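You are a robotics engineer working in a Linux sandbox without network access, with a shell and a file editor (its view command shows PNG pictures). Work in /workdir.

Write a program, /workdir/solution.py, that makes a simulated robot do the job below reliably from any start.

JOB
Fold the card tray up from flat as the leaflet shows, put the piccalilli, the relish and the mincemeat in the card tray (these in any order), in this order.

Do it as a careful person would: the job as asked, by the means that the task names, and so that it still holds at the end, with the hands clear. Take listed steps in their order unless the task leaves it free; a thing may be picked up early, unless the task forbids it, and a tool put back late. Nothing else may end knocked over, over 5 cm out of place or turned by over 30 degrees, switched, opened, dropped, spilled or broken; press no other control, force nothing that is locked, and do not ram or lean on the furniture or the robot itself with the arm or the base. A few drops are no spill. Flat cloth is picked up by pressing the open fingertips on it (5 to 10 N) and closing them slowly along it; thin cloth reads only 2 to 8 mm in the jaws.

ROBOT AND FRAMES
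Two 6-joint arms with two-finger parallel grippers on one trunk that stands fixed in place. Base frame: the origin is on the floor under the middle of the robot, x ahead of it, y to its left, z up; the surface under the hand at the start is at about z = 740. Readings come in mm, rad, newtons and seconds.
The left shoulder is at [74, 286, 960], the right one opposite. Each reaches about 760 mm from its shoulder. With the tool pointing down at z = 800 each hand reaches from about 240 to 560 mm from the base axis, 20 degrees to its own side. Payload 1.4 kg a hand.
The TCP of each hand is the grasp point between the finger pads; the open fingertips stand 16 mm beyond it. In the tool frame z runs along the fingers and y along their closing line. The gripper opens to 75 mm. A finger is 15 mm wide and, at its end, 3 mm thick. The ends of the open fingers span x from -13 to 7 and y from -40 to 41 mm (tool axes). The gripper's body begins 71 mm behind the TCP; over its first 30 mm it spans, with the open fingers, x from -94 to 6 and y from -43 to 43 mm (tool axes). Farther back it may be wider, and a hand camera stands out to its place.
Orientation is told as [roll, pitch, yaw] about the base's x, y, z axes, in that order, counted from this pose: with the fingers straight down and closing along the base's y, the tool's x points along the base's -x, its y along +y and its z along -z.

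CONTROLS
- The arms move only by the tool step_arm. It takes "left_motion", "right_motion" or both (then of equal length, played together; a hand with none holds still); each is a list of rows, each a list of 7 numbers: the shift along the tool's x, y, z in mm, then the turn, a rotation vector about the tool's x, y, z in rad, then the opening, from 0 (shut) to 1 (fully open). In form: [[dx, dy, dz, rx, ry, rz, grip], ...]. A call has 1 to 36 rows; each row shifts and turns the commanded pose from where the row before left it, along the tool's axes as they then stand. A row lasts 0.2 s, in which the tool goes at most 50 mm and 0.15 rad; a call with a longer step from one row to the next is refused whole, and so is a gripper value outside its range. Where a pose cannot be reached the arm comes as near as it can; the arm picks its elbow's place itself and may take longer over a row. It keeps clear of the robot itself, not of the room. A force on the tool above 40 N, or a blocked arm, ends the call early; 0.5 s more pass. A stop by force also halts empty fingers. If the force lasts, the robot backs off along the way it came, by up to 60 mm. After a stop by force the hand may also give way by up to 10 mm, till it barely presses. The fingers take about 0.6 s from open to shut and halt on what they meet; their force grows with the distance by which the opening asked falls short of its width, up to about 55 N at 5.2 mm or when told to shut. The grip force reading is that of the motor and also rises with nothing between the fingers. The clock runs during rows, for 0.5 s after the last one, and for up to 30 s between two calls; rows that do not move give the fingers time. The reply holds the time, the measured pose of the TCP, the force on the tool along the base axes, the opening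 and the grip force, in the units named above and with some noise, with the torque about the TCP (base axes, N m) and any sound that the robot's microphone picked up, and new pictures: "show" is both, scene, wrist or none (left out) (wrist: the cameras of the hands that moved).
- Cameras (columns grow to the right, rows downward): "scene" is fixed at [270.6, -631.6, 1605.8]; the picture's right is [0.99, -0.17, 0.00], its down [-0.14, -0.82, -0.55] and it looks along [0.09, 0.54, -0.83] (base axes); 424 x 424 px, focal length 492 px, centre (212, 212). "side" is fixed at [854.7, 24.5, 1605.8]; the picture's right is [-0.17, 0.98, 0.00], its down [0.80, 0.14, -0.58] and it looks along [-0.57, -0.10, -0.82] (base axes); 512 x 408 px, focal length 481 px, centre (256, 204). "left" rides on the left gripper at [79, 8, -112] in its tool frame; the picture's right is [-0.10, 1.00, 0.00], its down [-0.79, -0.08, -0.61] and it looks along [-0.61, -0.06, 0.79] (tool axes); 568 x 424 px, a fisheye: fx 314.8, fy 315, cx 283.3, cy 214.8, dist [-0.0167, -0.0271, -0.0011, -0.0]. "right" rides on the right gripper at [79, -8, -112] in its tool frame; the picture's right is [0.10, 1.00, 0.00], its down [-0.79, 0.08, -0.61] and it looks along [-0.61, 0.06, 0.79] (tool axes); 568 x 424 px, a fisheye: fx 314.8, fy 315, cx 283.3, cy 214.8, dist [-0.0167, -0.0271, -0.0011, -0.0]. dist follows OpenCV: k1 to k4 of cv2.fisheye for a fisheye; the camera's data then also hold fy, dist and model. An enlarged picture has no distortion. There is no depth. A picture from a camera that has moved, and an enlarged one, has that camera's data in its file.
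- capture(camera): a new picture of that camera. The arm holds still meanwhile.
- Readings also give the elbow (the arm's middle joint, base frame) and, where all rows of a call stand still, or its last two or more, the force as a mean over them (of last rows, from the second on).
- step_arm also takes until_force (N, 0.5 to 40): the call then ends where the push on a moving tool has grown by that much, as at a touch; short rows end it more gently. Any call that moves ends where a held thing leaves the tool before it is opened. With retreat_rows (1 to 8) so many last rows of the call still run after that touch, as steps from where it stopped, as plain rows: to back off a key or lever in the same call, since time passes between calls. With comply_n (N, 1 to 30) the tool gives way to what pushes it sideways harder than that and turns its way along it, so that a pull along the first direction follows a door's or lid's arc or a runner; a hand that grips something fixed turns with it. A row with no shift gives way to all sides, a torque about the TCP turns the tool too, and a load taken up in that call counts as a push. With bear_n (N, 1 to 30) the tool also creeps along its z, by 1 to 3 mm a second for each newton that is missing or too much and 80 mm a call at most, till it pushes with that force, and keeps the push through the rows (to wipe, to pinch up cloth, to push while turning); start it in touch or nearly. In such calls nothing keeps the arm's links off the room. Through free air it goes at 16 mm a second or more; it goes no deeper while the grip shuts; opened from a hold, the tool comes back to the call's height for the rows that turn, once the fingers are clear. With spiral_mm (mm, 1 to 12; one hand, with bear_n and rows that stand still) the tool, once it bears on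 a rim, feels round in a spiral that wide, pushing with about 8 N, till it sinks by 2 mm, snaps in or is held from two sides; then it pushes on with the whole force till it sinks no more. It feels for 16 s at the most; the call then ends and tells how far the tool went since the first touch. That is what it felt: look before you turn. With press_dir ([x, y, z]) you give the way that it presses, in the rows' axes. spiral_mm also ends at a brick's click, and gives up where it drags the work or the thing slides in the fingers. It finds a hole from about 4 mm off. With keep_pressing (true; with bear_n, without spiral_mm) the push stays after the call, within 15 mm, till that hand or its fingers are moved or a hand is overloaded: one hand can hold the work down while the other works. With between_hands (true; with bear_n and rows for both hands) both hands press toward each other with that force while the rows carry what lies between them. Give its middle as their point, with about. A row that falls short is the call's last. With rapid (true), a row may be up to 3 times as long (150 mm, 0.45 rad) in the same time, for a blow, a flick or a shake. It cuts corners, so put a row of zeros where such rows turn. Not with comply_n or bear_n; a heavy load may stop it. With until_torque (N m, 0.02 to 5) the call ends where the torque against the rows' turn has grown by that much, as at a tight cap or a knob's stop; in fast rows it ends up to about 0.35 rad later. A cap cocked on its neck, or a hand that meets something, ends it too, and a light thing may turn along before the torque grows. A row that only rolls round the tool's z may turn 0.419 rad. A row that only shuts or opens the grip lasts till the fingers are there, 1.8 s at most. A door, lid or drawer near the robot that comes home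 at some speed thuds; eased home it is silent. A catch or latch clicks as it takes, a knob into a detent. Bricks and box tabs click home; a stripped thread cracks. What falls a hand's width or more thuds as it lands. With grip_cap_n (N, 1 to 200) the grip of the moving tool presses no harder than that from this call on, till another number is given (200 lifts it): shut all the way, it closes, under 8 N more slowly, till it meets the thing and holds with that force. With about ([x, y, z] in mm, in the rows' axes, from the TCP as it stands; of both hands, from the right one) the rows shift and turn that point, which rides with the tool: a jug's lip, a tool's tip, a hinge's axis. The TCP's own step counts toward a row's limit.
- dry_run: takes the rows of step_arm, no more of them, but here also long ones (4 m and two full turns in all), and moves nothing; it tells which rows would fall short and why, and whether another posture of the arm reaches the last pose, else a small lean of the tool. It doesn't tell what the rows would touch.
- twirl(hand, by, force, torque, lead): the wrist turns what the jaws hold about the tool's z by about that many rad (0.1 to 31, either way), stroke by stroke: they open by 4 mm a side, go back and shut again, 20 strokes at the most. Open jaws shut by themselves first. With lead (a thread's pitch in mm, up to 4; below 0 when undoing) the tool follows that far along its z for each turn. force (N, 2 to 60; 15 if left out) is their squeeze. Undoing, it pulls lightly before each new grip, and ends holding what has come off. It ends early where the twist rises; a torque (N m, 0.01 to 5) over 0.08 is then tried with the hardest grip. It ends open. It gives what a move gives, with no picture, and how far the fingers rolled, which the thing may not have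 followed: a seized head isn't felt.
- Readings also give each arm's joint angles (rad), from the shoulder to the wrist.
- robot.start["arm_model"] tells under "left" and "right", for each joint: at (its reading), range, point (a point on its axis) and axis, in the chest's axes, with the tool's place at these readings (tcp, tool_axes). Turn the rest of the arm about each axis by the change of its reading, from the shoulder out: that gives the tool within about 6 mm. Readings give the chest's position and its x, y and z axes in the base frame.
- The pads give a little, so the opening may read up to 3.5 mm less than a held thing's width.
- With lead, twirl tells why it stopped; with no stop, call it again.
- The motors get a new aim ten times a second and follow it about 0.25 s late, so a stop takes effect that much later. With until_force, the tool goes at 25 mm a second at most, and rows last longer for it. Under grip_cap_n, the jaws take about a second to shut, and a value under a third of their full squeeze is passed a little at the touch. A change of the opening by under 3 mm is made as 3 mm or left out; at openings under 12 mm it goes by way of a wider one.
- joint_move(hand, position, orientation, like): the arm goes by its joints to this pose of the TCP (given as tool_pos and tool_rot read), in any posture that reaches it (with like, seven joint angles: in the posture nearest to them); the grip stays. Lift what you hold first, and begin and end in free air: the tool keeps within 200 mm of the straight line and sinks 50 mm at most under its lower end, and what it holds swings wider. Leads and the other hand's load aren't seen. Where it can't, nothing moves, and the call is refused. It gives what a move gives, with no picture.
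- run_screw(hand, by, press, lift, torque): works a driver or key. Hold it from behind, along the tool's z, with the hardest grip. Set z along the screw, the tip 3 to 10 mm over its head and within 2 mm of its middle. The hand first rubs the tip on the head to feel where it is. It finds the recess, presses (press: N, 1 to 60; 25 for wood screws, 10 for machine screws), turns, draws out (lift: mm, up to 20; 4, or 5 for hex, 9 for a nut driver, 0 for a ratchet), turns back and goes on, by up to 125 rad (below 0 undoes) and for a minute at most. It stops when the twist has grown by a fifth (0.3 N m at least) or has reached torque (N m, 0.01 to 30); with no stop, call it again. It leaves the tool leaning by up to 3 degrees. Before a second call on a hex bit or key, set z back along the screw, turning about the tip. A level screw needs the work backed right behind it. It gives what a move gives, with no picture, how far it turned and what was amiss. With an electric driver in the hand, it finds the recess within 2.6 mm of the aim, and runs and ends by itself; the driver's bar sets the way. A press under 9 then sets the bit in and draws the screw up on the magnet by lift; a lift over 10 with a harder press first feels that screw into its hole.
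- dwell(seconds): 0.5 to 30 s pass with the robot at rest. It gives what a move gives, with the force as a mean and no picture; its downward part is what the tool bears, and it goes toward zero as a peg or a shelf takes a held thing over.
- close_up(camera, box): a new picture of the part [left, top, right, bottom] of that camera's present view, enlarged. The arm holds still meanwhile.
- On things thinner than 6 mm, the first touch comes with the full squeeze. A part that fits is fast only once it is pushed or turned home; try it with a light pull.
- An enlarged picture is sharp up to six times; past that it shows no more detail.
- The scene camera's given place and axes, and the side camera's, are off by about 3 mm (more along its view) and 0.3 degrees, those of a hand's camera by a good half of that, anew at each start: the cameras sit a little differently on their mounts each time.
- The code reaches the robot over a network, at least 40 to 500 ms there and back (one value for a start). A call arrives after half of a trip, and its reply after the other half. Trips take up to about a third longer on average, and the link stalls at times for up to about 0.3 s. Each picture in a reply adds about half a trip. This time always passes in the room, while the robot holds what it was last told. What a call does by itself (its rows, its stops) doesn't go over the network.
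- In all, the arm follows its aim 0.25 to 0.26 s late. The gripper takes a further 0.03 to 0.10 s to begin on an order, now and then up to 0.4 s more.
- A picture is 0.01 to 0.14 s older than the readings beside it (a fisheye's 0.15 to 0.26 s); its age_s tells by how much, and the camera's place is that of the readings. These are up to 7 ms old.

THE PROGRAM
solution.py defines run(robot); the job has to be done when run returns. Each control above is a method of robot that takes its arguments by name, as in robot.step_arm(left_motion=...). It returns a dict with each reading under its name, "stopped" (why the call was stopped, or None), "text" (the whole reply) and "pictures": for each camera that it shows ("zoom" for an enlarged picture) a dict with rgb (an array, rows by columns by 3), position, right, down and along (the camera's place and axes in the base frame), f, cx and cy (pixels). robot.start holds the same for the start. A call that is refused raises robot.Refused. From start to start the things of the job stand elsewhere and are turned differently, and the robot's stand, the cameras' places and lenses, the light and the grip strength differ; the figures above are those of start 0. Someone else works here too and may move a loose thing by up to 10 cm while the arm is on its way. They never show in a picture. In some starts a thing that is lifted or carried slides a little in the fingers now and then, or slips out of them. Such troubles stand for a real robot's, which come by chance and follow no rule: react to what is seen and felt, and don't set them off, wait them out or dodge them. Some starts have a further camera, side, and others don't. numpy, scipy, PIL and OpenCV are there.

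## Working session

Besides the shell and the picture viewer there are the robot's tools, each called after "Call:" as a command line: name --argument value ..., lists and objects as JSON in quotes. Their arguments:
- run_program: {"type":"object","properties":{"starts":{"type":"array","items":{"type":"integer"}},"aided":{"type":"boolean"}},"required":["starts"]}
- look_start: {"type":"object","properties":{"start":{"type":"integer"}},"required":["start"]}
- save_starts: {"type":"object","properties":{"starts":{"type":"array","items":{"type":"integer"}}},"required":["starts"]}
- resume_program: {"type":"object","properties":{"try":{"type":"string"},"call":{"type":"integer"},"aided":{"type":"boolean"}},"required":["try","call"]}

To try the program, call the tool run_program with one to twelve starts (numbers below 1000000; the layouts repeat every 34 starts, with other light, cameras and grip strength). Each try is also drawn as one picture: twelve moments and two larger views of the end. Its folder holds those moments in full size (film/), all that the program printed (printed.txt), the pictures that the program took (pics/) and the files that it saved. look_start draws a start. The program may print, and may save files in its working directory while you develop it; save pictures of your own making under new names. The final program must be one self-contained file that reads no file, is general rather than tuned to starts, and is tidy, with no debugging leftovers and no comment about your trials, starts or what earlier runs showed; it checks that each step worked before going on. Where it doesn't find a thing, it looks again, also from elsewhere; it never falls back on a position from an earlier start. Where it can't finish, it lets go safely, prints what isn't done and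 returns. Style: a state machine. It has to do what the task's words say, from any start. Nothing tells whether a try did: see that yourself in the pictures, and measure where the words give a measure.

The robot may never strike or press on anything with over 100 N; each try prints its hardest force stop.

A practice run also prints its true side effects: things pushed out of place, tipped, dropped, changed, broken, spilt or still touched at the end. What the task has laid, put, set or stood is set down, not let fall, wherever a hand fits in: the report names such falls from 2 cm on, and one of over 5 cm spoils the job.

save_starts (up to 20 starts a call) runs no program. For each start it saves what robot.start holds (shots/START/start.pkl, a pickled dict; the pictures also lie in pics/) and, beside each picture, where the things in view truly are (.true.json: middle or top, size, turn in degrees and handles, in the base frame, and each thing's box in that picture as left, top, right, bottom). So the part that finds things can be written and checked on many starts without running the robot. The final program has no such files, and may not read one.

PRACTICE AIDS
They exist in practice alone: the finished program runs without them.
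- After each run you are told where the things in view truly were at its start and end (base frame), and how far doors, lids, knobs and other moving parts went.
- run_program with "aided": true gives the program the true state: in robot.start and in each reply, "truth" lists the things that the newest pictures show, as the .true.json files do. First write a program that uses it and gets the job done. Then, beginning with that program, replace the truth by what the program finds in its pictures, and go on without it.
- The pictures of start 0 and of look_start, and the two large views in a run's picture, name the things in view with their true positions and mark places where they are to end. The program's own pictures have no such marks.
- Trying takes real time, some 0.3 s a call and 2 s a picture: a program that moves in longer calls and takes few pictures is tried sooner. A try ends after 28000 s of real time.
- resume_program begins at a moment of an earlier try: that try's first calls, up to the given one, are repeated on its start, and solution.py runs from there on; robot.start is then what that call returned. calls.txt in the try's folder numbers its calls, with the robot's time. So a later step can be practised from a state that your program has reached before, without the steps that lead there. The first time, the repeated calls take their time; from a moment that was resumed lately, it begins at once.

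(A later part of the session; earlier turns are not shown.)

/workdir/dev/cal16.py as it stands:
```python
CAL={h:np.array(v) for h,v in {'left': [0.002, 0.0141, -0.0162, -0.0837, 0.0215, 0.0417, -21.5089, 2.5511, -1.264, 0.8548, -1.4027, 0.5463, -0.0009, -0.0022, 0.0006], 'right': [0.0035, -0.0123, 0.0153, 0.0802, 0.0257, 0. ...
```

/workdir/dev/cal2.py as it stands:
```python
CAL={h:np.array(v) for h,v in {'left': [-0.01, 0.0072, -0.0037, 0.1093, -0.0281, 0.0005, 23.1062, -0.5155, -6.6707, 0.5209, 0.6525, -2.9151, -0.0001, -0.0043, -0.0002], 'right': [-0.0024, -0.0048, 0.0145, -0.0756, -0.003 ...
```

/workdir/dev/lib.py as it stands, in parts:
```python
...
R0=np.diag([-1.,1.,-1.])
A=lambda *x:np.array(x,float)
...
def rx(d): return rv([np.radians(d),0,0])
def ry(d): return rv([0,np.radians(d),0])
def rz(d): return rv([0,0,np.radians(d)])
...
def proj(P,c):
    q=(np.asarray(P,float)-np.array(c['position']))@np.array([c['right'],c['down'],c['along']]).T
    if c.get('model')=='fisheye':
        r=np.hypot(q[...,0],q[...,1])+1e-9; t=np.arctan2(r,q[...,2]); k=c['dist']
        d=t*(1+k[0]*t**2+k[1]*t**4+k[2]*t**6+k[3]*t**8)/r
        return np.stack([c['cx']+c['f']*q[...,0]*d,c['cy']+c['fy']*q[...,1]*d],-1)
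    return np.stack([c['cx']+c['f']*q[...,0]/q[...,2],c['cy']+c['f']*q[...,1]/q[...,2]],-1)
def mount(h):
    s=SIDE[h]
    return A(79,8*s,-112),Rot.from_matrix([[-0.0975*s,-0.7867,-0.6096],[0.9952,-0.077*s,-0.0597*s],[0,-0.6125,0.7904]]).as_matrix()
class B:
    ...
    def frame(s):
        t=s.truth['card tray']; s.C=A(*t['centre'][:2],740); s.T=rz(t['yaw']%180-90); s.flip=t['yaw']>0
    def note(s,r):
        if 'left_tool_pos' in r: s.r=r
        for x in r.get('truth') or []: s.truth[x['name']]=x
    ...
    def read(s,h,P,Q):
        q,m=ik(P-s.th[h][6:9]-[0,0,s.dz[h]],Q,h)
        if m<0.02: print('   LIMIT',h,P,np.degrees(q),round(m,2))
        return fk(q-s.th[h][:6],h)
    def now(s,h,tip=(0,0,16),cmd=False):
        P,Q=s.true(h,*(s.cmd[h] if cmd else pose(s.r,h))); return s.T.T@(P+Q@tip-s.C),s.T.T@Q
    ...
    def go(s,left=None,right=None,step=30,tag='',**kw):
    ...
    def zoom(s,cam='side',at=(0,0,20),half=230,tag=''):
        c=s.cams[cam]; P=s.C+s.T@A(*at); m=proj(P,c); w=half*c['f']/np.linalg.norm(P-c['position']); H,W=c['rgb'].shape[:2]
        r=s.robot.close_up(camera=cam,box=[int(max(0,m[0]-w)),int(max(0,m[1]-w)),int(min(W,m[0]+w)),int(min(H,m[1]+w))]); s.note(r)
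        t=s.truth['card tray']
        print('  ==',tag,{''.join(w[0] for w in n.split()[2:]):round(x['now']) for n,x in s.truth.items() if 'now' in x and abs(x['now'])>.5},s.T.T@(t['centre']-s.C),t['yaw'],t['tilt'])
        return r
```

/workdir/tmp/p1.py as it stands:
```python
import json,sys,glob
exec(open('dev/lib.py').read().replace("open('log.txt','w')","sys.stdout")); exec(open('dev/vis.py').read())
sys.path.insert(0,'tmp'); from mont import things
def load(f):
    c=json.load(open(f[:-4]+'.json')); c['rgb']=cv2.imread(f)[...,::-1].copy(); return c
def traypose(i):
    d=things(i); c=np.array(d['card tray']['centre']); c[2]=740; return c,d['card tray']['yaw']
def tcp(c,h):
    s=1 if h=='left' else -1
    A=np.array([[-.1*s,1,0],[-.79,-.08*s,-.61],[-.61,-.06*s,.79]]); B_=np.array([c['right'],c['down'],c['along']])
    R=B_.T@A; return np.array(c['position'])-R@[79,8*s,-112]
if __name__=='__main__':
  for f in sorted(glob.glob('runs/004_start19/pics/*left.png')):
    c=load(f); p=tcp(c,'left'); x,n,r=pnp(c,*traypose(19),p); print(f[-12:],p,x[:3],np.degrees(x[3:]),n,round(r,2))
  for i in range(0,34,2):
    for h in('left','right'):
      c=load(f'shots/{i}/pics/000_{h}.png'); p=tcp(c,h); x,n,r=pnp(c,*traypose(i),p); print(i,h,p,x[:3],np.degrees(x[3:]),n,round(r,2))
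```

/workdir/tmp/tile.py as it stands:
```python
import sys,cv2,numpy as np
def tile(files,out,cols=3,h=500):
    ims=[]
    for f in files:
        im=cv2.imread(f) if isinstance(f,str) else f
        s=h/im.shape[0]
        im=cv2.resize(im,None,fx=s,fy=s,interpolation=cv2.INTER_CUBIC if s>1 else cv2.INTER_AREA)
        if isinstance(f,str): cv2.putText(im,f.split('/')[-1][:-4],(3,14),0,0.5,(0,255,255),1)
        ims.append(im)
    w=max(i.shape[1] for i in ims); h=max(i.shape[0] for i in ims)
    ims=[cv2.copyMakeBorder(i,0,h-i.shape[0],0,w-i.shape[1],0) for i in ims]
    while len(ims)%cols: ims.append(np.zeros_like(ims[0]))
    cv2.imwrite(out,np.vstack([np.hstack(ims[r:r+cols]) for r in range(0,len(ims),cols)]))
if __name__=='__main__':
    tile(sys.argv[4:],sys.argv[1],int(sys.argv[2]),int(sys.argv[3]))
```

```bash
cd /workdir; cat runs/007_start16/log.txt | cut -c1-150; python3 tmp/tile.py tmp/a.png 4 380 $(ls runs/007_start16/pics/*.png | tail -12)
```

```text
 l p [-120.7  121.   179.3] e [-0.7  1.  -0.7] ea 0.6 F [ 3.6 -4.3  1.7] w 75.0 
 r p [ 29.8 -51.4 150.1] e [-0.2 -1.4  0.1] ea 0.7 F [-1.5 -0.1  1.1] w 44.9 
 r p [ 29.9 -50.   13.3] e [-0.1  0.   1.3] ea 0.3 F [-1.2 -0.1  2.3] w 0.0 
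z8 r p [ 29.6 -50.1   9.5] e [-0.4 -0.1  1.5] ea 0.3 F [ 0.1 -0.6  3. ] w 0.0 
z6 r p [ 30.1 -50.    7.1] e [0.1 0.  1.1] ea 0.3 F [ 0.4 -0.   3.4] w 0.0 
z4 r p [ 30.  -50.1   5.1] e [-0.  -0.1  1.1] ea 0.3 F [0.2 0.1 2.2] w 0.0 
z2 r p [ 30.1 -49.9   3.1] e [0.1 0.1 1.1] ea 0.3 F [-0.9 -0.3  2. ] w 0.0 
z0 r p [ 30.1 -49.9   1.6] e [0.1 0.1 1.6] ea 0.3 F [0.6 0.5 1.8] w 0.0 
z-2 r p [ 30.2 -49.7   0.3] e [0.2 0.3 2.3] ea 0.3 F [-1.5 -0.8  4.5] w 0.0 
z-4 r p [ 29.6 -49.2  -0.1] e [-0.4  0.8  3.9] ea 0.4 F [-0.6 -2.3  7.6] w 0.0 
z-6 r p [ 29.9 -48.3  -0.8] e [-0.1  1.7  5.2] ea 0.9 F [-2.2 -3.4 10.6] w 0.0 
z-8 r p [ 30.3 -47.9  -1. ] e [0.3 2.1 7. ] ea 1.2 F [-4.2 -5.2 12.6] w 0.0 
z-10 r p [ 30.7 -46.6  -1.5] e [0.7 3.4 8.5] ea 1.6 F [-2.1 -6.1 14. ] w 0.0 
  ==  {} [1.1 3.  1. ] -88.0 0
  ==  {} [1.1 3.  1. ] -88.0 0
 l p [-114.9   71.2   12.3] e [0.1 1.2 2.3] ea 0.3 F [ 0.1 -1.3  1.6] w 75.0 
z6 l p [-115.1   71.3    7.6] e [-0.1  1.3  1.6] ea 0.2 F [-2.2  2.7  2. ] w 75.0 
z4 l p [-115.   71.    6.] e [-0.  1.  2.] ea 0.3 F [-1.8  2.   1.6] w 75.0 
z2 l p [-115.8   71.5    3.3] e [-0.8  1.5  1.3] ea 0.3 F [-2.9  3.7  2.7] w 75.0 
z0 l p [-115.2   70.7    1.8] e [-0.2  0.7  1.8] ea 0.3 F [-1.3  1.9  2. ] w 75.0 
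z-2 l p [-115.3   71.1   -1.3] e [-0.3  1.1  0.7] ea 0.3 F [-2.2  3.2  0.7] w 75.0 
z-4 l p [-114.6   70.7   -2.7] e [0.4 0.7 1.3] ea 0.3 F [0.2 1.  2.1] w 75.0 
  ==  {} [1.1 3.  1. ] -88.0 0
x-110 l p [-110.5   70.3   -1.5] e [-0.5  0.3  0.5] ea 0.5 F [-3.3  2.   0.1] w 75.0 
x-106 l p [-105.9   69.4   -1.1] e [ 0.1 -0.6  0.9] ea 0.5 F [-4.1  5.4  1.1] w 75.0 
x-103 l p [-103.1   69.4   -1. ] e [-0.1 -0.6  1. ] ea 0.6 F [-3.7  3.3  1. ] w 75.0 
x-100 l p [-100.    69.2   -1.2] e [ 0.  -0.8  0.8] ea 0.6 F [-4.3  4.3  0.4] w 75.0 
  ==  {} [1.1 3.  1. ] -88.0 0
a5 l p [-100.1   70.2    2.1] e [-0.7  0.2 -1.6] ea 0.3 F [-0.4 -0.2 -1.2] w 75.0 
  ==  {} [1.1 4.  1. ] -88.0 0
a10 l p [-99.3  71.    5.4] e [-0.4  1.  -2.1] ea 0.3 F [-1.2  0.  -1.9] w 75.0 
  ==  {} [1.1 4.  1. ] -88.0 0
a20 l p [-97.   71.   12.8] e [-0.1  1.  -1.9] ea 0.4 F [ 0.2 -0.7 -2.2] w 75.0 
  ==  {} [1.1 4.  1. ] -88.0 0
a35 l p [-92.2  71.6  22.4] e [-0.5  1.6 -2.3] ea 0.5 F [-2.   0.6 -2. ] w 75.0 
  ==  {} [1.1 4.  1. ] -88.0 0
a50 l p [-84.3  69.8  32.1] e [-0.2 -0.2 -0.8] ea 0.5 F [-2.2  2.8 -0.5] w 75.0 
  ==  {} [1.1 4.  1. ] -88.0 0
```

View /workdir/tmp/a.png

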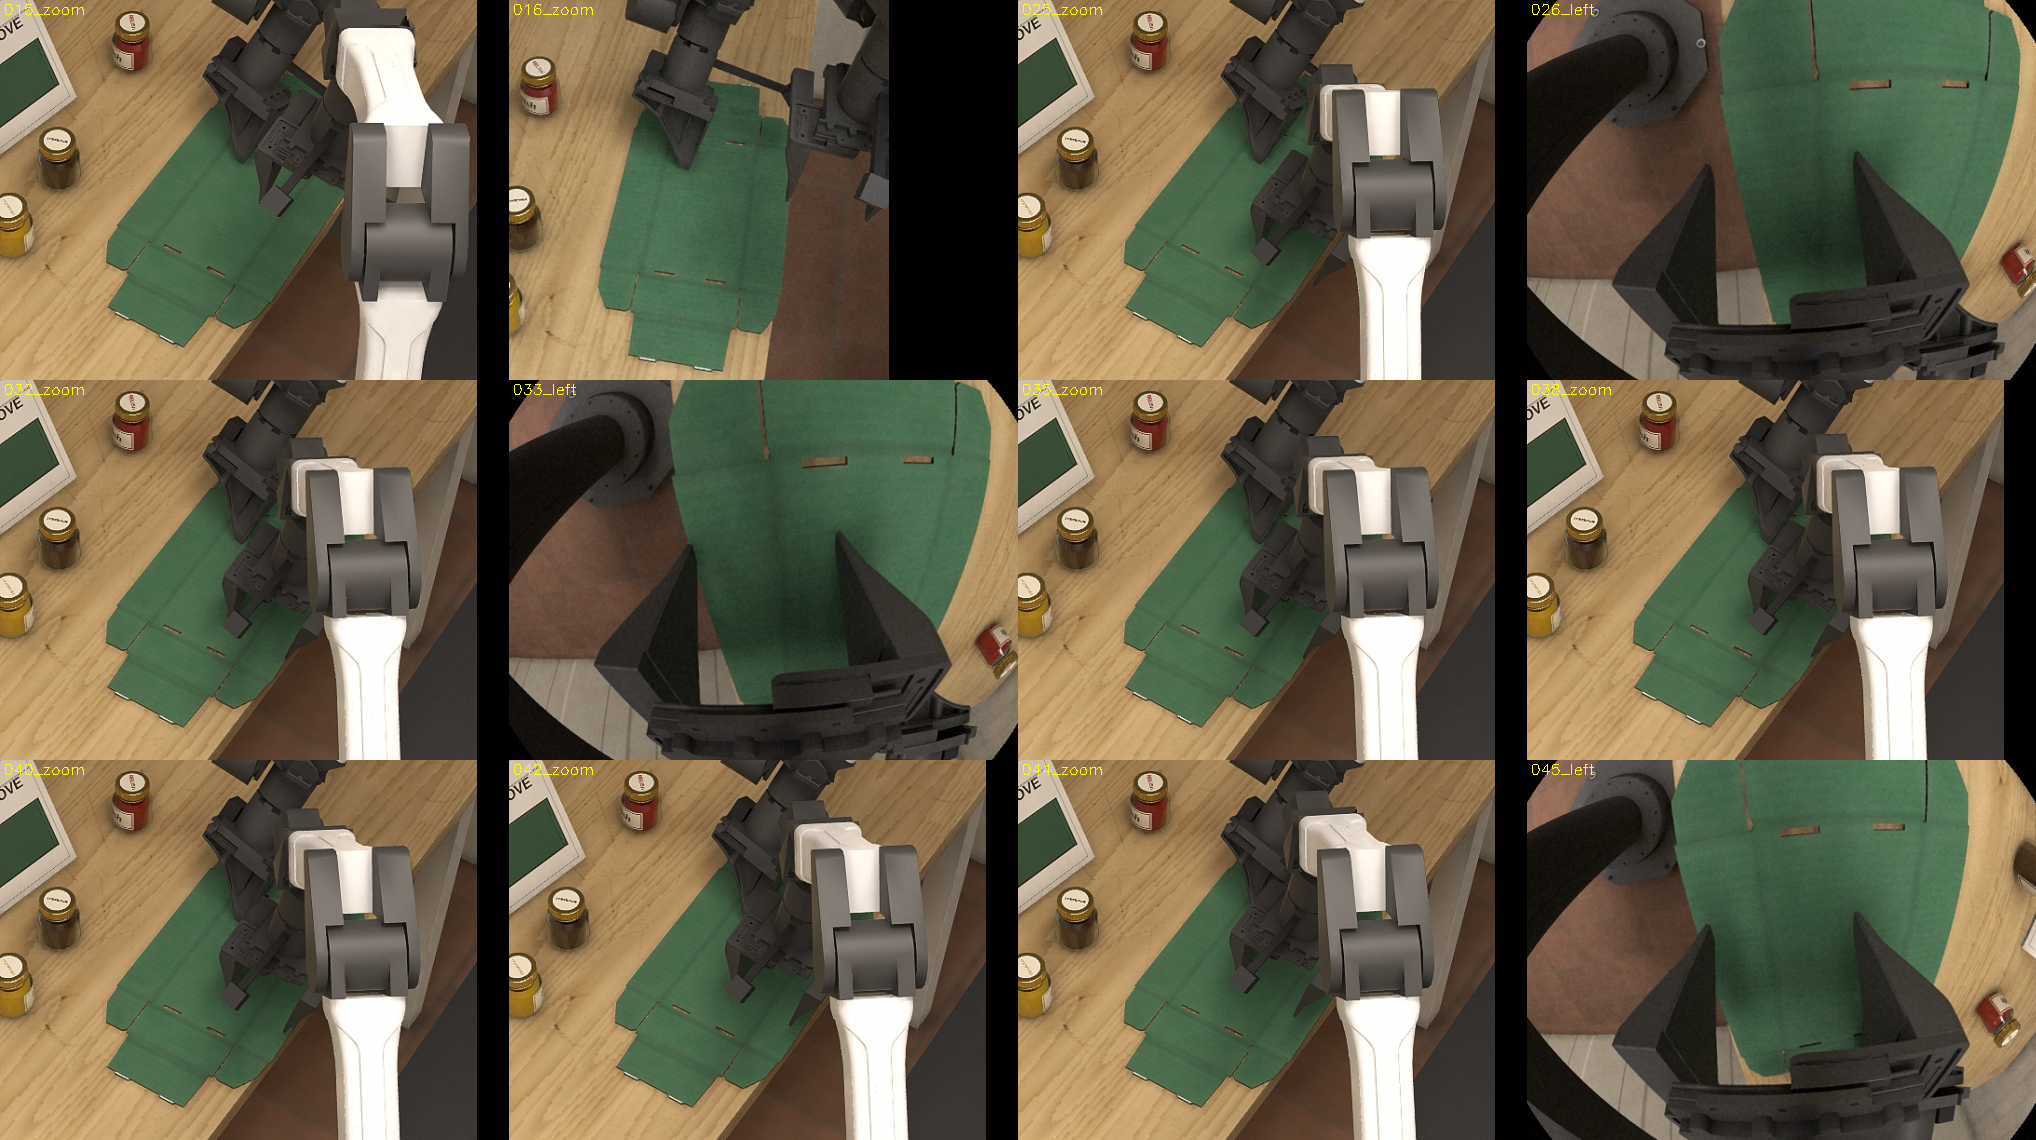

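```bash
cd /workdir; cat > tmp/tips.py <<'E'
import sys
exec(open('tmp/p1.py').read().split("if __name__")[0])
from tile import tile
ims=[]
for f,h in(('runs/007_start16/pics/033_left.png','left'),('shots/16/pics/000_right.png','right'),('shots/2/pics/000_left.png','left'),('shots/2/pics/000_right.png','right')):
    c=load(f); pc,M=mount(h); c['position']=pc; c['right'],c['down'],c['along']=M.T
    for s in(-1,1):
        m=proj(A(0,37.5*s,10),c); x0,y0=int(m[0]-30),int(m[1]-30); S=6
        im=cv2.resize(c['rgb'][y0:y0+60,x0:x0+60,::-1],None,fx=S,fy=S,interpolation=cv2.INTER_CUBIC); im=(255*(im/255.)**.6).astype(np.uint8)
        for z,col in((16,(0,0,255)),(11,(0,255,255)),(6,(255,255,0))):
            P=proj([[7,37.5*s,z],[7,40.5*s,z],[-5,40.5*s,z],[-5,37.5*s,z]],c)
            cv2.polylines(im,[((P-[x0,y0])*S).astype(np.int32)],True,col)
        ims.append(im)
tile(ims,'tmp/a.png',4,360)
E
python3 tmp/tips.py
```

```text
(no output)
```

View /workdir/tmp/a.png

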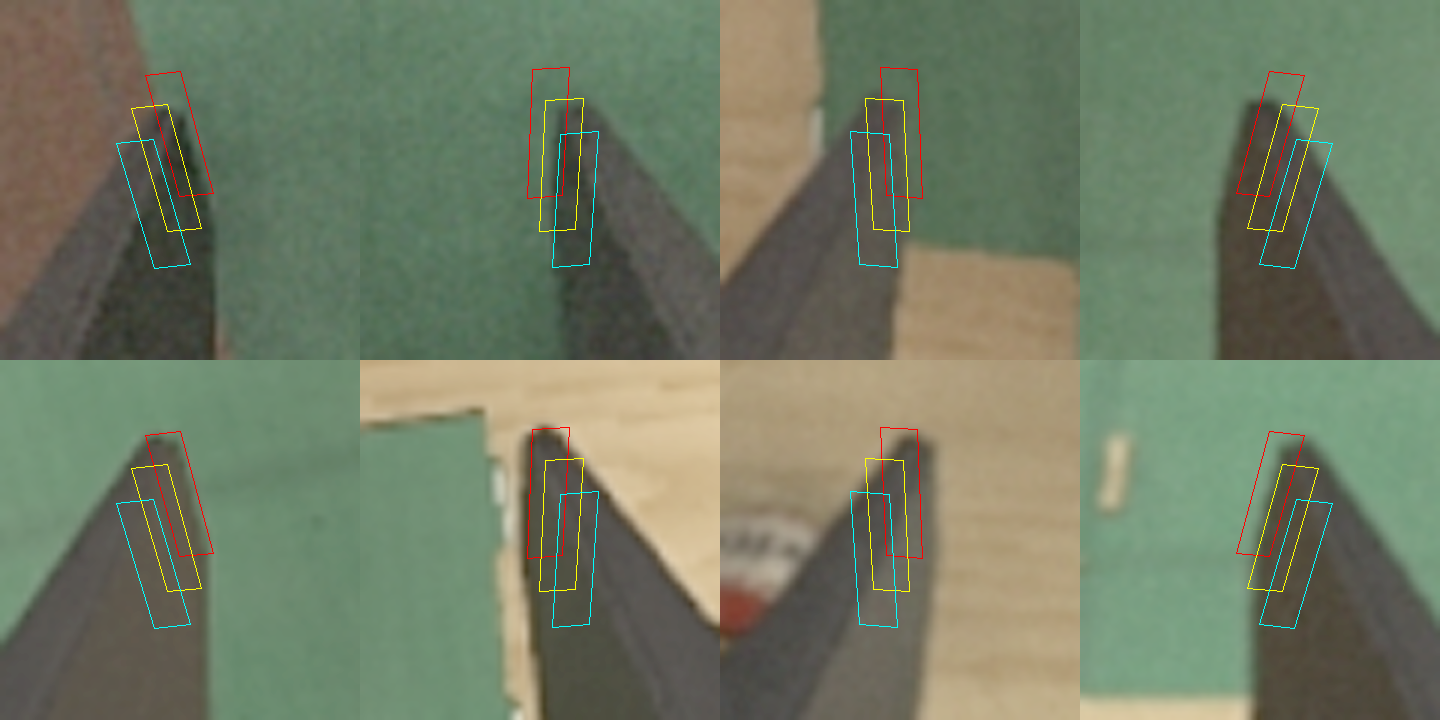

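```bash
cd /workdir
cat > dev/e4.py <<'E'
def touch(b,h,x,y,R,g,tip,z0,depth=9):
    b.go(**{h:[((x,y,z0+40),R,g,1,tip),((x,y,z0+8),R,g,3,tip),((x,y,z0-depth),R,g,6,tip)]},tag='touch')
    z=b.now(h,tip)[0][2]; return z
def run(robot):
    b=B(robot,CAL); b.frame()
    RH=rx(15)@ry(-10)@R0
    b.go(left=[((0,230,150),R0,1)],right=[((0,-40,150),RH,0)])
    touch(b,'right',0,-40,RH,0,(0,0,16),2,12)
    tip=(0,37.5,16); RL=rx(-10)@R0
    z=touch(b,'left',0,226,RL,1,tip,0,12); b.dz['left']=-z-.7
    b.go(left=[((0,226,-2),RL,1,1,tip)])
    robot.capture(camera='left')
    for y in (220,216,213,210,208): b.go(left=[((0,y,-2),RL,1,2,tip)],tag=f'y{y}')
    b.zoom('scene',(0,150,20),130); robot.capture(camera='left')
    for a in (5,10,20,35,50):
        b.go(left=[((0,113+95*np.cos(np.radians(a)),95*np.sin(np.radians(a))),RL,1,4,tip)],tag=f'a{a}'); b.zoom('scene',(0,150,20),130)
    robot.capture(camera='left')
E
cat dev/lib.py dev/cal16.py dev/e4.py > solution.py
cat > tmp/show.sh <<'E'
#!/bin/bash
# usage: show.sh [npics] [cols] [h]
d=$(ls -d /workdir/runs/* | tail -1); cd /workdir; echo $d
cut -c1-170 $d/log.txt | tail -${4:-70}; tail -5 $d/printed.txt
python3 tmp/tile.py tmp/a.png ${2:-4} ${3:-360} $(ls $d/pics/*.png | grep -v '/000_' | tail -${1:-12})
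E
chmod +x tmp/show.sh
```

```text
(no output)
```

Call:
run_program --starts '[16]' --aided true

```text
start 16: the program ran to its end; ended at 23 s after 23 calls; force stops 0; side effects: fete tray is still touched; picture: runs/008_start16/film.png
truly, at the start (base frame, mm): card tray middle [423.0, -80.0, 741.0], turned -88.0 degrees; piccalilli middle [611.0, 129.0, 775.0], turned -23.0 degrees; card tray inside top [427.0, -80.0, 743.0], turned -88.0 degrees; relish middle [663.0, -196.0, 775.0], turned 135.0 degrees; mincemeat middle [625.0, 16.0, 775.0], turned 20.0 degrees; card tray right front ear middle [349.0, -217.0, 741.0], turned to 0.0 degrees (shut 90.0, open 0.0); card tray right outer wall middle [428.0, -217.0, 741.0], turned to 0.0 degrees (shut 90.0, open 0.0); card tray right wall top middle [429.0, -244.0, 741.0], turned to -0.0 degrees (shut 90.0, open 0.0); card tray front wall middle [342.0, -83.0, 741.0], turned to -0.0 degrees (shut 90.0, open 0.0); card tray right inner wall middle [431.0, -271.0, 741.0], turned to -0.0 degrees (shut 90.0, open 0.0); card tray right back ear middle [507.0, -211.0, 741.0], turned to -0.0 degrees (shut 90.0, open 0.0); card tray back wall middle [503.0, -76.0, 741.0], turned to -0.0 degrees (shut 90.0, open 0.0); card tray left front ear middle [338.0, 51.0, 741.0], turned to -0.0 degrees (shut 90.0, open 0.0); card tray left outer wall middle [417.0, 58.0, 741.0], turned to 0.0 degrees (shut 90.0, open 0.0); card tray left wall top middle [416.0, 85.0, 741.0], turned to -0.0 degrees (shut 90.0, open 0.0); card tray left inner wall middle [415.0, 112.0, 741.0], turned to -0.0 degrees (shut 90.0, open 0.0)
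truly, at the end (base frame, mm): card tray middle [423.0, -80.0, 741.0], turned -88.0 degrees; piccalilli middle [611.0, 129.0, 775.0], turned -23.0 degrees; card tray inside top [427.0, -79.0, 743.0], turned -88.0 degrees; relish middle [663.0, -196.0, 775.0], turned 135.0 degrees; mincemeat middle [625.0, 16.0, 775.0], turned 20.0 degrees; card tray front wall middle [342.0, -83.0, 741.0], turned to 0.0 degrees (shut 90.0, open 0.0); card tray left outer wall middle [417.0, 58.0, 742.0], turned to 0.2 degrees (shut 90.0, open 0.0); card tray right outer wall middle [428.0, -217.0, 741.0], turned to 0.0 degrees (shut 90.0, open 0.0); card tray left wall top middle [416.0, 85.0, 742.0], turned to 1.2 degrees (shut 90.0, open 0.0); card tray back wall middle [503.0, -76.0, 741.0], turned to 0.0 degrees (shut 90.0, open 0.0); card tray left inner wall middle [415.0, 112.0, 743.0], turned to 1.3 degrees (shut 90.0, open 0.0); card tray right front ear middle [349.0, -217.0, 741.0], turned to 0.0 degrees (shut 90.0, open 0.0); card tray right wall top middle [430.0, -244.0, 741.0], turned to -0.0 degrees (shut 90.0, open 0.0); card tray left back ear middle [496.0, 58.0, 741.0], turned to 0.0 degrees (shut 90.0, open 0.0); card tray left front ear middle [338.0, 51.0, 741.0], turned to 0.0 degrees (shut 90.0, open 0.0); card tray right back ear middle [507.0, -211.0, 741.0], turned to 0.0 degrees (shut 90.0, open 0.0)
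truly, parts that move: card tray right front ear turns from 90 (shut) to 0 (open) degrees: 0 at the start, 0 to 0 on the way, 0 at the end; card tray right outer wall turns from 90 (shut) to 0 (open) degrees: 0 at the start, 0 to 0 on the way, 0 at the end; card tray right wall top turns from 90 (shut) to 0 (open) degrees: -0 at the start, -0 to -0 on the way, -0 at the end; card tray front wall turns from 90 (shut) to 0 (open) degrees: -0 at the start, -0 to -0 on the way, 0 at the end; card tray right inner wall turns from 90 (shut) to 0 (open) degrees: -0 at the start, -0 to -0 on the way, 0 at the end; card tray right back ear turns from 90 (shut) to 0 (open) degrees: -0 at the start, -0 to -0 on the way, 0 at the end; card tray back wall turns from 90 (shut) to 0 (open) degrees: -0 at the start, -0 to -0 on the way, 0 at the end; card tray left front ear turns from 90 (shut) to 0 (open) degrees: -0 at the start, -0 to -0 on the way, 0 at the end
```

```bash
/workdir/tmp/show.sh 9 3 330
```

```text
/workdir/runs/008_start16
 l p [ -3.1 230.9 150.2] e [-3.1  0.9  0.2] ea 0.6 F [-7.8  3.6 -0.7] w 75.0 
 r p [  0.  -41.7 150.8] e [ 0.  -1.7  0.8] ea 0.4 F [-0.6 -0.1  1.4] w 0.0 
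touch r p [ -1.6 -40.1  -2.8] e [-1.6 -0.1  7.2] ea 0.8 F [-4.9 -5.6 18.8] w 0.0 
touch l p [ -0.1 227.5  -6.9] e [-0.1  1.5  5.1] ea 0.4 F [-3.3  1.9  9.8] w 74.8 
 l p [  0.2 227.5   0.2] e [0.2 1.5 2.2] ea 0.3 F [ 2.4 -0.5  4.1] w 74.8 
y220 l p [ -0.8 225.    0.2] e [-0.8  5.   2.2] ea 0.8 F [-6.6  4.2  4.1] w 75.0 
y216 l p [ -1.  224.6   0.3] e [-1.   8.6  2.3] ea 1.6 F [-5.   4.5  5. ] w 75.0 
y213 l p [ -0.9 224.3   0.4] e [-0.9 11.3  2.4] ea 2.1 F [-4.   5.4  4.6] w 75.0 
y210 l p [ -1.5 223.5   0.1] e [-1.5 13.5  2.1] ea 2.8 F [-4.8  6.1  4.1] w 75.0 
y208 l p [ -2.2 218.1   0.3] e [-2.2 10.1  2.3] ea 2.2 F [-3.9  5.8  3.7] w 75.0 
  ==  {} [0. 0. 1.] -88.0 0
a5 l p [ -0.8 211.7   5.3] e [-0.8  4.1 -3. ] ea 0.9 F [ 2.4  0.2 -2.7] w 75.0 
  ==  {'low': 2} [0. 0. 1.] -88.0 0
a10 l p [ -0.9 210.5  13.3] e [-0.9  4.  -3.2] ea 0.8 F [ 0.5  0.9 -2.5] w 75.0 
  ==  {'lwt': 1, 'liw': 1} [0. 0. 1.] -88.0 0
a20 l p [  0.5 205.3  29.6] e [ 0.5  3.  -2.9] ea 0.4 F [ 4.6 -1.5 -3.2] w 75.0 
  ==  {'lwt': 1, 'liw': 1} [0. 0. 1.] -88.0 0
a35 l p [  0.3 193.8  51.7] e [ 0.3  2.9 -2.7] ea 0.5 F [-0.3  0.9 -2.9] w 75.0 
  ==  {'lwt': 1, 'liw': 1} [0. 0. 1.] -88.0 0
a50 l p [  0.4 174.5  71.8] e [ 0.4  0.4 -1. ] ea 0.0 F [-3.2  2.8  0.2] w 75.0 
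  ==  {'lwt': 1, 'liw': 1} [0. 0. 1.] -88.0 0
```

View /workdir/tmp/a.png

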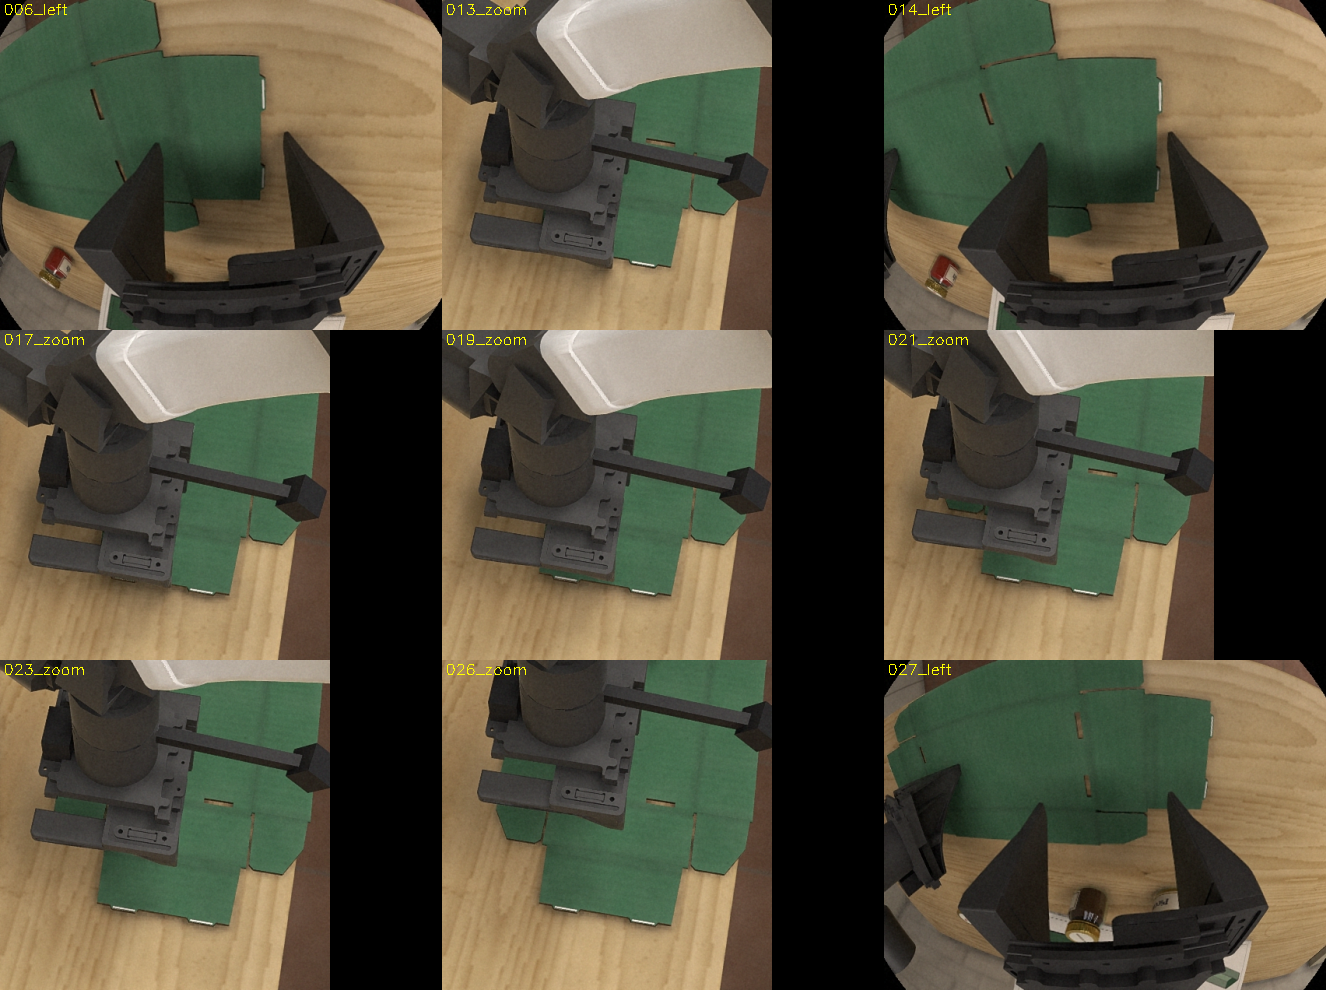

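```bash
cd /workdir
cat > dev/e4.py <<'E'
def touch(b,h,x,y,R,g,tip,z0,depth=9):
    b.go(**{h:[((x,y,z0+40),R,g,1,tip),((x,y,z0+8),R,g,3,tip),((x,y,z0-depth),R,g,6,tip)]},tag='touch')
    z=b.now(h,tip)[0][2]; return z
def run(robot):
    b=B(robot,CAL); b.frame()
    RH=rx(15)@ry(-10)@R0
    b.go(left=[((0,230,150),R0,1)],right=[((0,-40,150),RH,0)])
    touch(b,'right',0,-40,RH,0,(0,0,16),2,12)
    tip=(0,37.5,16); RL=rx(-12)@R0
    z=touch(b,'left',0,220,RL,1,tip,0,12); b.dz['left']=-z-.7
    b.go(left=[((0,220,-1),RL,1,1,tip)])
    for y in (205,195): b.go(left=[((0,y,-1),RL,1,3,tip)],tag=f'y{y}')
    robot.capture(camera='left')
    for a,r in ((4,82),(10,82),(20,82),(35,82),(50,80),(70,75),(90,70)):
        b.go(left=[((0,113+r*np.cos(np.radians(a)),(r+15)*np.sin(np.radians(a))),RL,1,4,tip)],tag=f'a{a}'); b.zoom('scene',(0,150,20),130)
    b.note(robot.capture(camera='left'))
    b.go(left=[((0,200,100),RL,1,4,tip),((0,260,150),RL,1,4,tip)]); b.zoom('scene',(0,150,20),130)
    robot.dwell(seconds=10); b.zoom('scene',(0,150,20),130)
E
cat dev/lib.py dev/cal16.py dev/e4.py > solution.py
```

```text
(no output)
```

Call:
run_program --starts '[16]' --aided true

```text
start 16: the program ran to its end; ended at 36 s after 26 calls; force stops 0; side effects: fete tray is still touched; picture: runs/009_start16/film.png
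truly, at the start (base frame, mm): card tray middle [423.0, -80.0, 741.0], turned -88.0 degrees; piccalilli middle [611.0, 129.0, 775.0], turned -23.0 degrees; card tray inside top [427.0, -80.0, 743.0], turned -88.0 degrees; relish middle [663.0, -196.0, 775.0], turned 135.0 degrees; mincemeat middle [625.0, 16.0, 775.0], turned 20.0 degrees; card tray right front ear middle [349.0, -217.0, 741.0], turned to 0.0 degrees (shut 90.0, open 0.0); card tray right outer wall middle [428.0, -217.0, 741.0], turned to 0.0 degrees (shut 90.0, open 0.0); card tray right wall top middle [429.0, -244.0, 741.0], turned to -0.0 degrees (shut 90.0, open 0.0); card tray front wall middle [342.0, -83.0, 741.0], turned to -0.0 degrees (shut 90.0, open 0.0); card tray right inner wall middle [431.0, -271.0, 741.0], turned to -0.0 degrees (shut 90.0, open 0.0); card tray right back ear middle [507.0, -211.0, 741.0], turned to -0.0 degrees (shut 90.0, open 0.0); card tray back wall middle [503.0, -76.0, 741.0], turned to -0.0 degrees (shut 90.0, open 0.0); card tray left front ear middle [338.0, 51.0, 741.0], turned to -0.0 degrees (shut 90.0, open 0.0); card tray left outer wall middle [417.0, 58.0, 741.0], turned to 0.0 degrees (shut 90.0, open 0.0); card tray left wall top middle [416.0, 85.0, 741.0], turned to -0.0 degrees (shut 90.0, open 0.0); card tray left inner wall middle [415.0, 112.0, 741.0], turned to -0.0 degrees (shut 90.0, open 0.0)
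truly, at the end (base frame, mm): card tray middle [423.0, -79.0, 741.0], turned -88.0 degrees; piccalilli middle [611.0, 129.0, 775.0], turned -23.0 degrees; card tray inside top [427.0, -79.0, 743.0], turned -88.0 degrees; relish middle [663.0, -196.0, 775.0], turned 135.0 degrees; mincemeat middle [625.0, 16.0, 775.0], turned 20.0 degrees; card tray front wall middle [342.0, -83.0, 742.0], turned to 0.0 degrees (shut 90.0, open 0.0); card tray right outer wall middle [428.0, -217.0, 742.0], turned to 0.0 degrees (shut 90.0, open 0.0); card tray back wall middle [503.0, -76.0, 741.0], turned to 0.0 degrees (shut 90.0, open 0.0); card tray right front ear middle [349.0, -217.0, 742.0], turned to 0.0 degrees (shut 90.0, open 0.0); card tray right wall top middle [430.0, -244.0, 742.0], turned to -0.0 degrees (shut 90.0, open 0.0); card tray right back ear middle [507.0, -210.0, 742.0], turned to 0.0 degrees (shut 90.0, open 0.0); card tray right inner wall middle [431.0, -271.0, 742.0], turned to -0.0 degrees (shut 90.0, open 0.0); card tray left inner wall middle [415.0, 112.0, 742.0], turned to -0.1 degrees (shut 90.0, open 0.0); card tray left wall top middle [416.0, 85.0, 742.0], turned to -0.4 degrees (shut 90.0, open 0.0); card tray left outer wall middle [417.0, 58.0, 742.0], turned to 0.8 degrees (shut 90.0, open 0.0); card tray left front ear middle [338.0, 52.0, 742.0], turned to -0.0 degrees (shut 90.0, open 0.0)
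truly, parts that move: card tray right front ear turns from 90 (shut) to 0 (open) degrees: 0 at the start, 0 to 0 on the way, 0 at the end; card tray right outer wall turns from 90 (shut) to 0 (open) degrees: 0 at the start, 0 to 0 on the way, 0 at the end; card tray right wall top turns from 90 (shut) to 0 (open) degrees: -0 at the start, -0 to -0 on the way, -0 at the end; card tray front wall turns from 90 (shut) to 0 (open) degrees: -0 at the start, -0 to -0 on the way, 0 at the end; card tray right inner wall turns from 90 (shut) to 0 (open) degrees: -0 at the start, -0 to -0 on the way, -0 at the end; card tray right back ear turns from 90 (shut) to 0 (open) degrees: -0 at the start, -0 to -0 on the way, 0 at the end; card tray back wall turns from 90 (shut) to 0 (open) degrees: -0 at the start, -0 to -0 on the way, 0 at the end; card tray left front ear turns from 90 (shut) to 0 (open) degrees: -0 at the start, -0 to -0 on the way, -0 at the end
```

```bash
/workdir/tmp/show.sh 11 4 300
```

```text
/workdir/runs/009_start16
 l p [ -3.  230.7 150.2] e [-3.   0.7  0.2] ea 0.5 F [-4.8  2.3  0.8] w 75.0 
 r p [  0.2 -41.9 151.2] e [ 0.2 -1.9  1.2] ea 0.5 F [-1.9 -0.4  0.8] w 0.0 
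touch r p [ -1.4 -40.2  -2.8] e [-1.4 -0.2  7.2] ea 0.7 F [-5.  -5.6 19.1] w 0.0 
touch l p [  0.4 222.4  -6.8] e [0.4 2.4 5.2] ea 0.5 F [-3.8  2.2  9.7] w 74.8 
 l p [  0.6 222.2   0.3] e [0.6 2.2 1.3] ea 0.6 F [0.8 0.7 3.5] w 75.0 
y205 l p [ -0.8 216.9   0.1] e [-0.8 11.9  1.1] ea 2.6 F [-5.5  7.1  5.3] w 75.0 
y195 l p [ -1.8 210.4   0.1] e [-1.8 15.4  1.1] ea 3.3 F [-5.7  8.7  6. ] w 75.0 
a4 l p [ -1.1 210.1   3.6] e [-1.1 15.3 -3.2] ea 3.2 F [-0.3  4.  -3.7] w 75.0 
  ==  {'low': 1} [0. 0. 1.] -88.0 0
a10 l p [ -1.2 209.7  12.9] e [-1.2 16.  -3.9] ea 3.4 F [ 1.7  6.1 -2. ] w 75.0 
  ==  {'low': 4, 'lwt': 3, 'liw': 2} [0. 0. 1.] -88.0 0
a20 l p [ -0.8 206.1  29.4] e [-0.8 16.  -3.7] ea 3.5 F [ 1.1  5.  -1.6] w 75.0 
  ==  {'low': 9, 'lwt': 8, 'liw': 7} [0. 0. 1.] -88.0 0
a35 l p [  0.8 182.8  52.9] e [ 0.8  2.6 -2.7] ea 0.4 F [ 4.8 -1.9 -2.4] w 75.0 
  ==  {'low': 1} [0. 0. 1.] -88.0 0
a50 l p [  0.8 165.5  71.2] e [ 0.8  1.1 -1.5] ea 0.4 F [-3.2  2.5 -0.8] w 75.0 
  ==  {'low': 1} [0. 0. 1.] -88.0 0
a70 l p [  0.9 139.6  84.4] e [ 0.9  0.9 -0.2] ea 0.2 F [-7.7  5.  -0.7] w 75.0 
  ==  {'low': 1} [0. 0. 1.] -88.0 0
a90 l p [  0.2 113.8  84.9] e [ 0.2  0.8 -0.1] ea 0.5 F [-8.9  6.9 -0.6] w 75.0 
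  ==  {'low': 1} [0. 0. 1.] -88.0 0
 l p [ -0.1 260.8 147.4] e [-0.1  0.8 -2.6] ea 0.5 F [-1.   0.1 -2.1] w 75.0 
  ==  {'low': 1} [0. 0. 1.] -88.0 0
  ==  {'low': 1} [0. 1. 1.] -88.0 0
```

View /workdir/tmp/a.png

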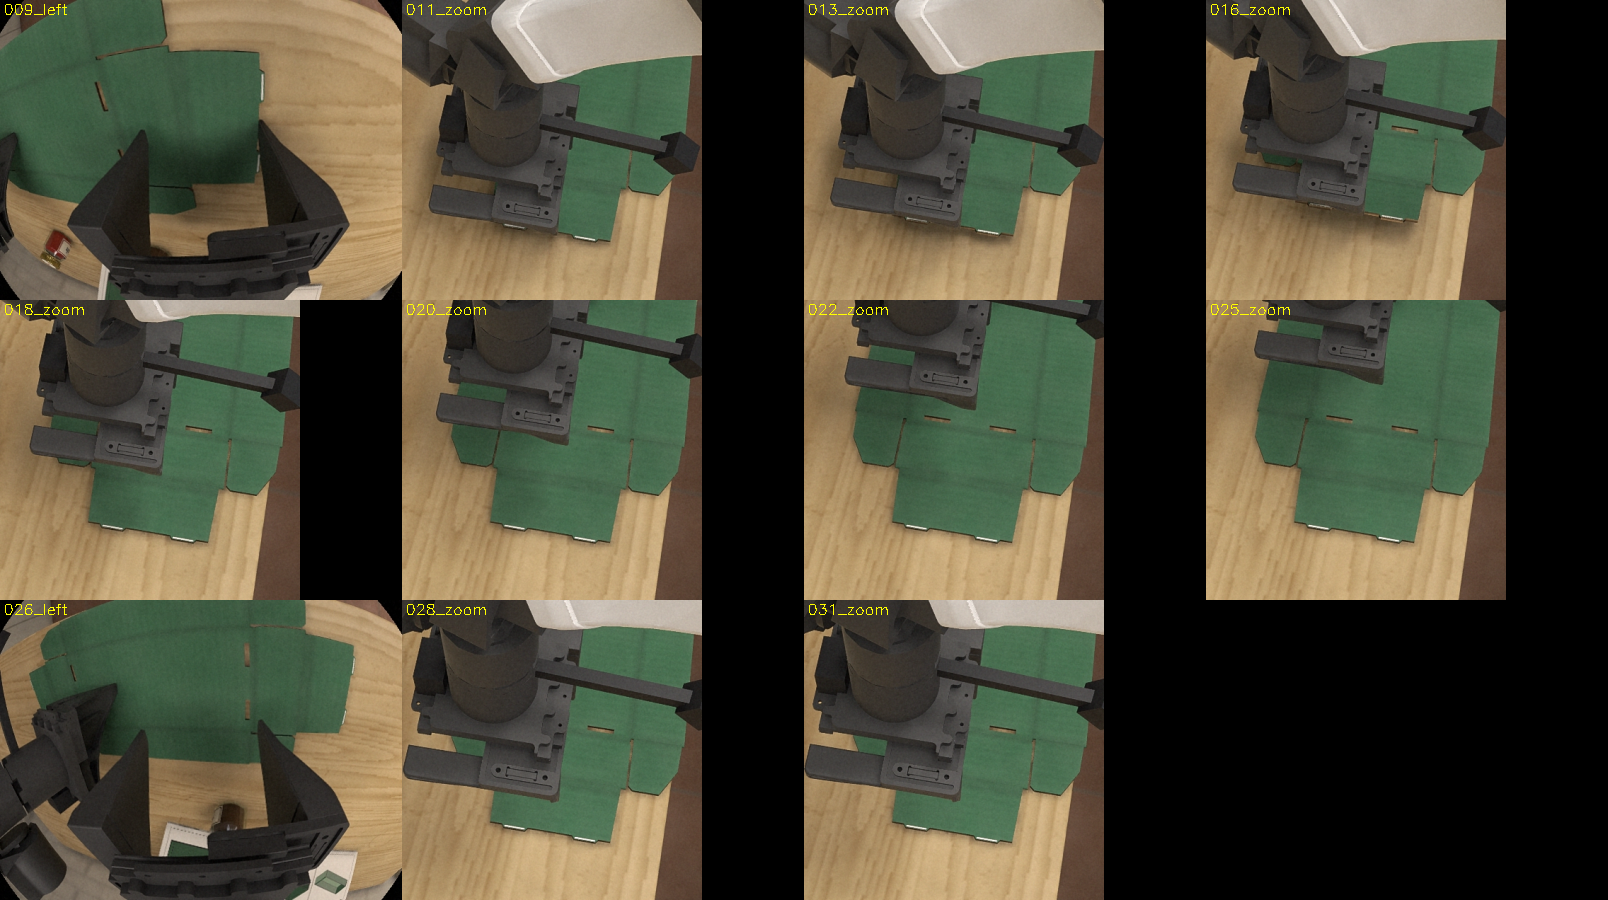

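```bash
cd /workdir
cat > dev/e5.py <<'E'
def touch(b,h,x,y,R,g,tip,z0,depth=9):
    b.go(**{h:[((x,y,z0+40),R,g,1,tip),((x,y,z0+8),R,g,3,tip),((x,y,z0-depth),R,g,6,tip)]},tag='touch')
    z=b.now(h,tip)[0][2]; return z
def run(robot):
    b=B(robot,CAL); b.frame(); b.dz={'left':6,'right':6}
    RH=rx(20)@ry(-10)@R0
    b.go(left=[((-100,230,150),R0,1)],right=[((0,0,150),R0,0)])
    touch(b,'right',0,0,R0,0,(0,0,16),3,5)
    b.go(right=[((-50,0,-2),R0,0,8)]); b.zoom('scene')
    b.go(right=[(b.now('right')[0],R0,0),(b.now('right')[0]+[0,0,30],R0,0)]); b.zoom('scene'); b.frame()
    touch(b,'right',35,-70,RH,0,(0,0,16),3,8)
    tip=(0,0,16); RL=rx(-15)@ry(-25)@rz(-90)@R0
    b.go(left=[((-125,70,100),RL,0),((-125,70,-15),RL,0,6),((-90,70,-15),RL,0,6)]); b.zoom('scene')
    def arc(a,r=33): return (-56.5-r*np.cos(np.radians(a))-5*np.sin(np.radians(a)),70,r*np.sin(np.radians(a)))
    for top in (30,60,90,120,150):
        f=lambda a: rx(-15)@ry(-25+max(0,a-45)*.4)@rz(-90)@R0
        b.go(left=[(arc(a),f(a),0) for a in range(0,top+1,10)],tag=f'top{top}'); b.zoom('scene',half=150)
        b.go(left=[(arc(a),f(a),0) for a in range(top,-11,-10)]); b.zoom('scene',half=150)
    robot.dwell(seconds=20); b.zoom('scene')
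E
cat dev/lib.py dev/cal16.py dev/e5.py > solution.py
```

```text
(no output)
```

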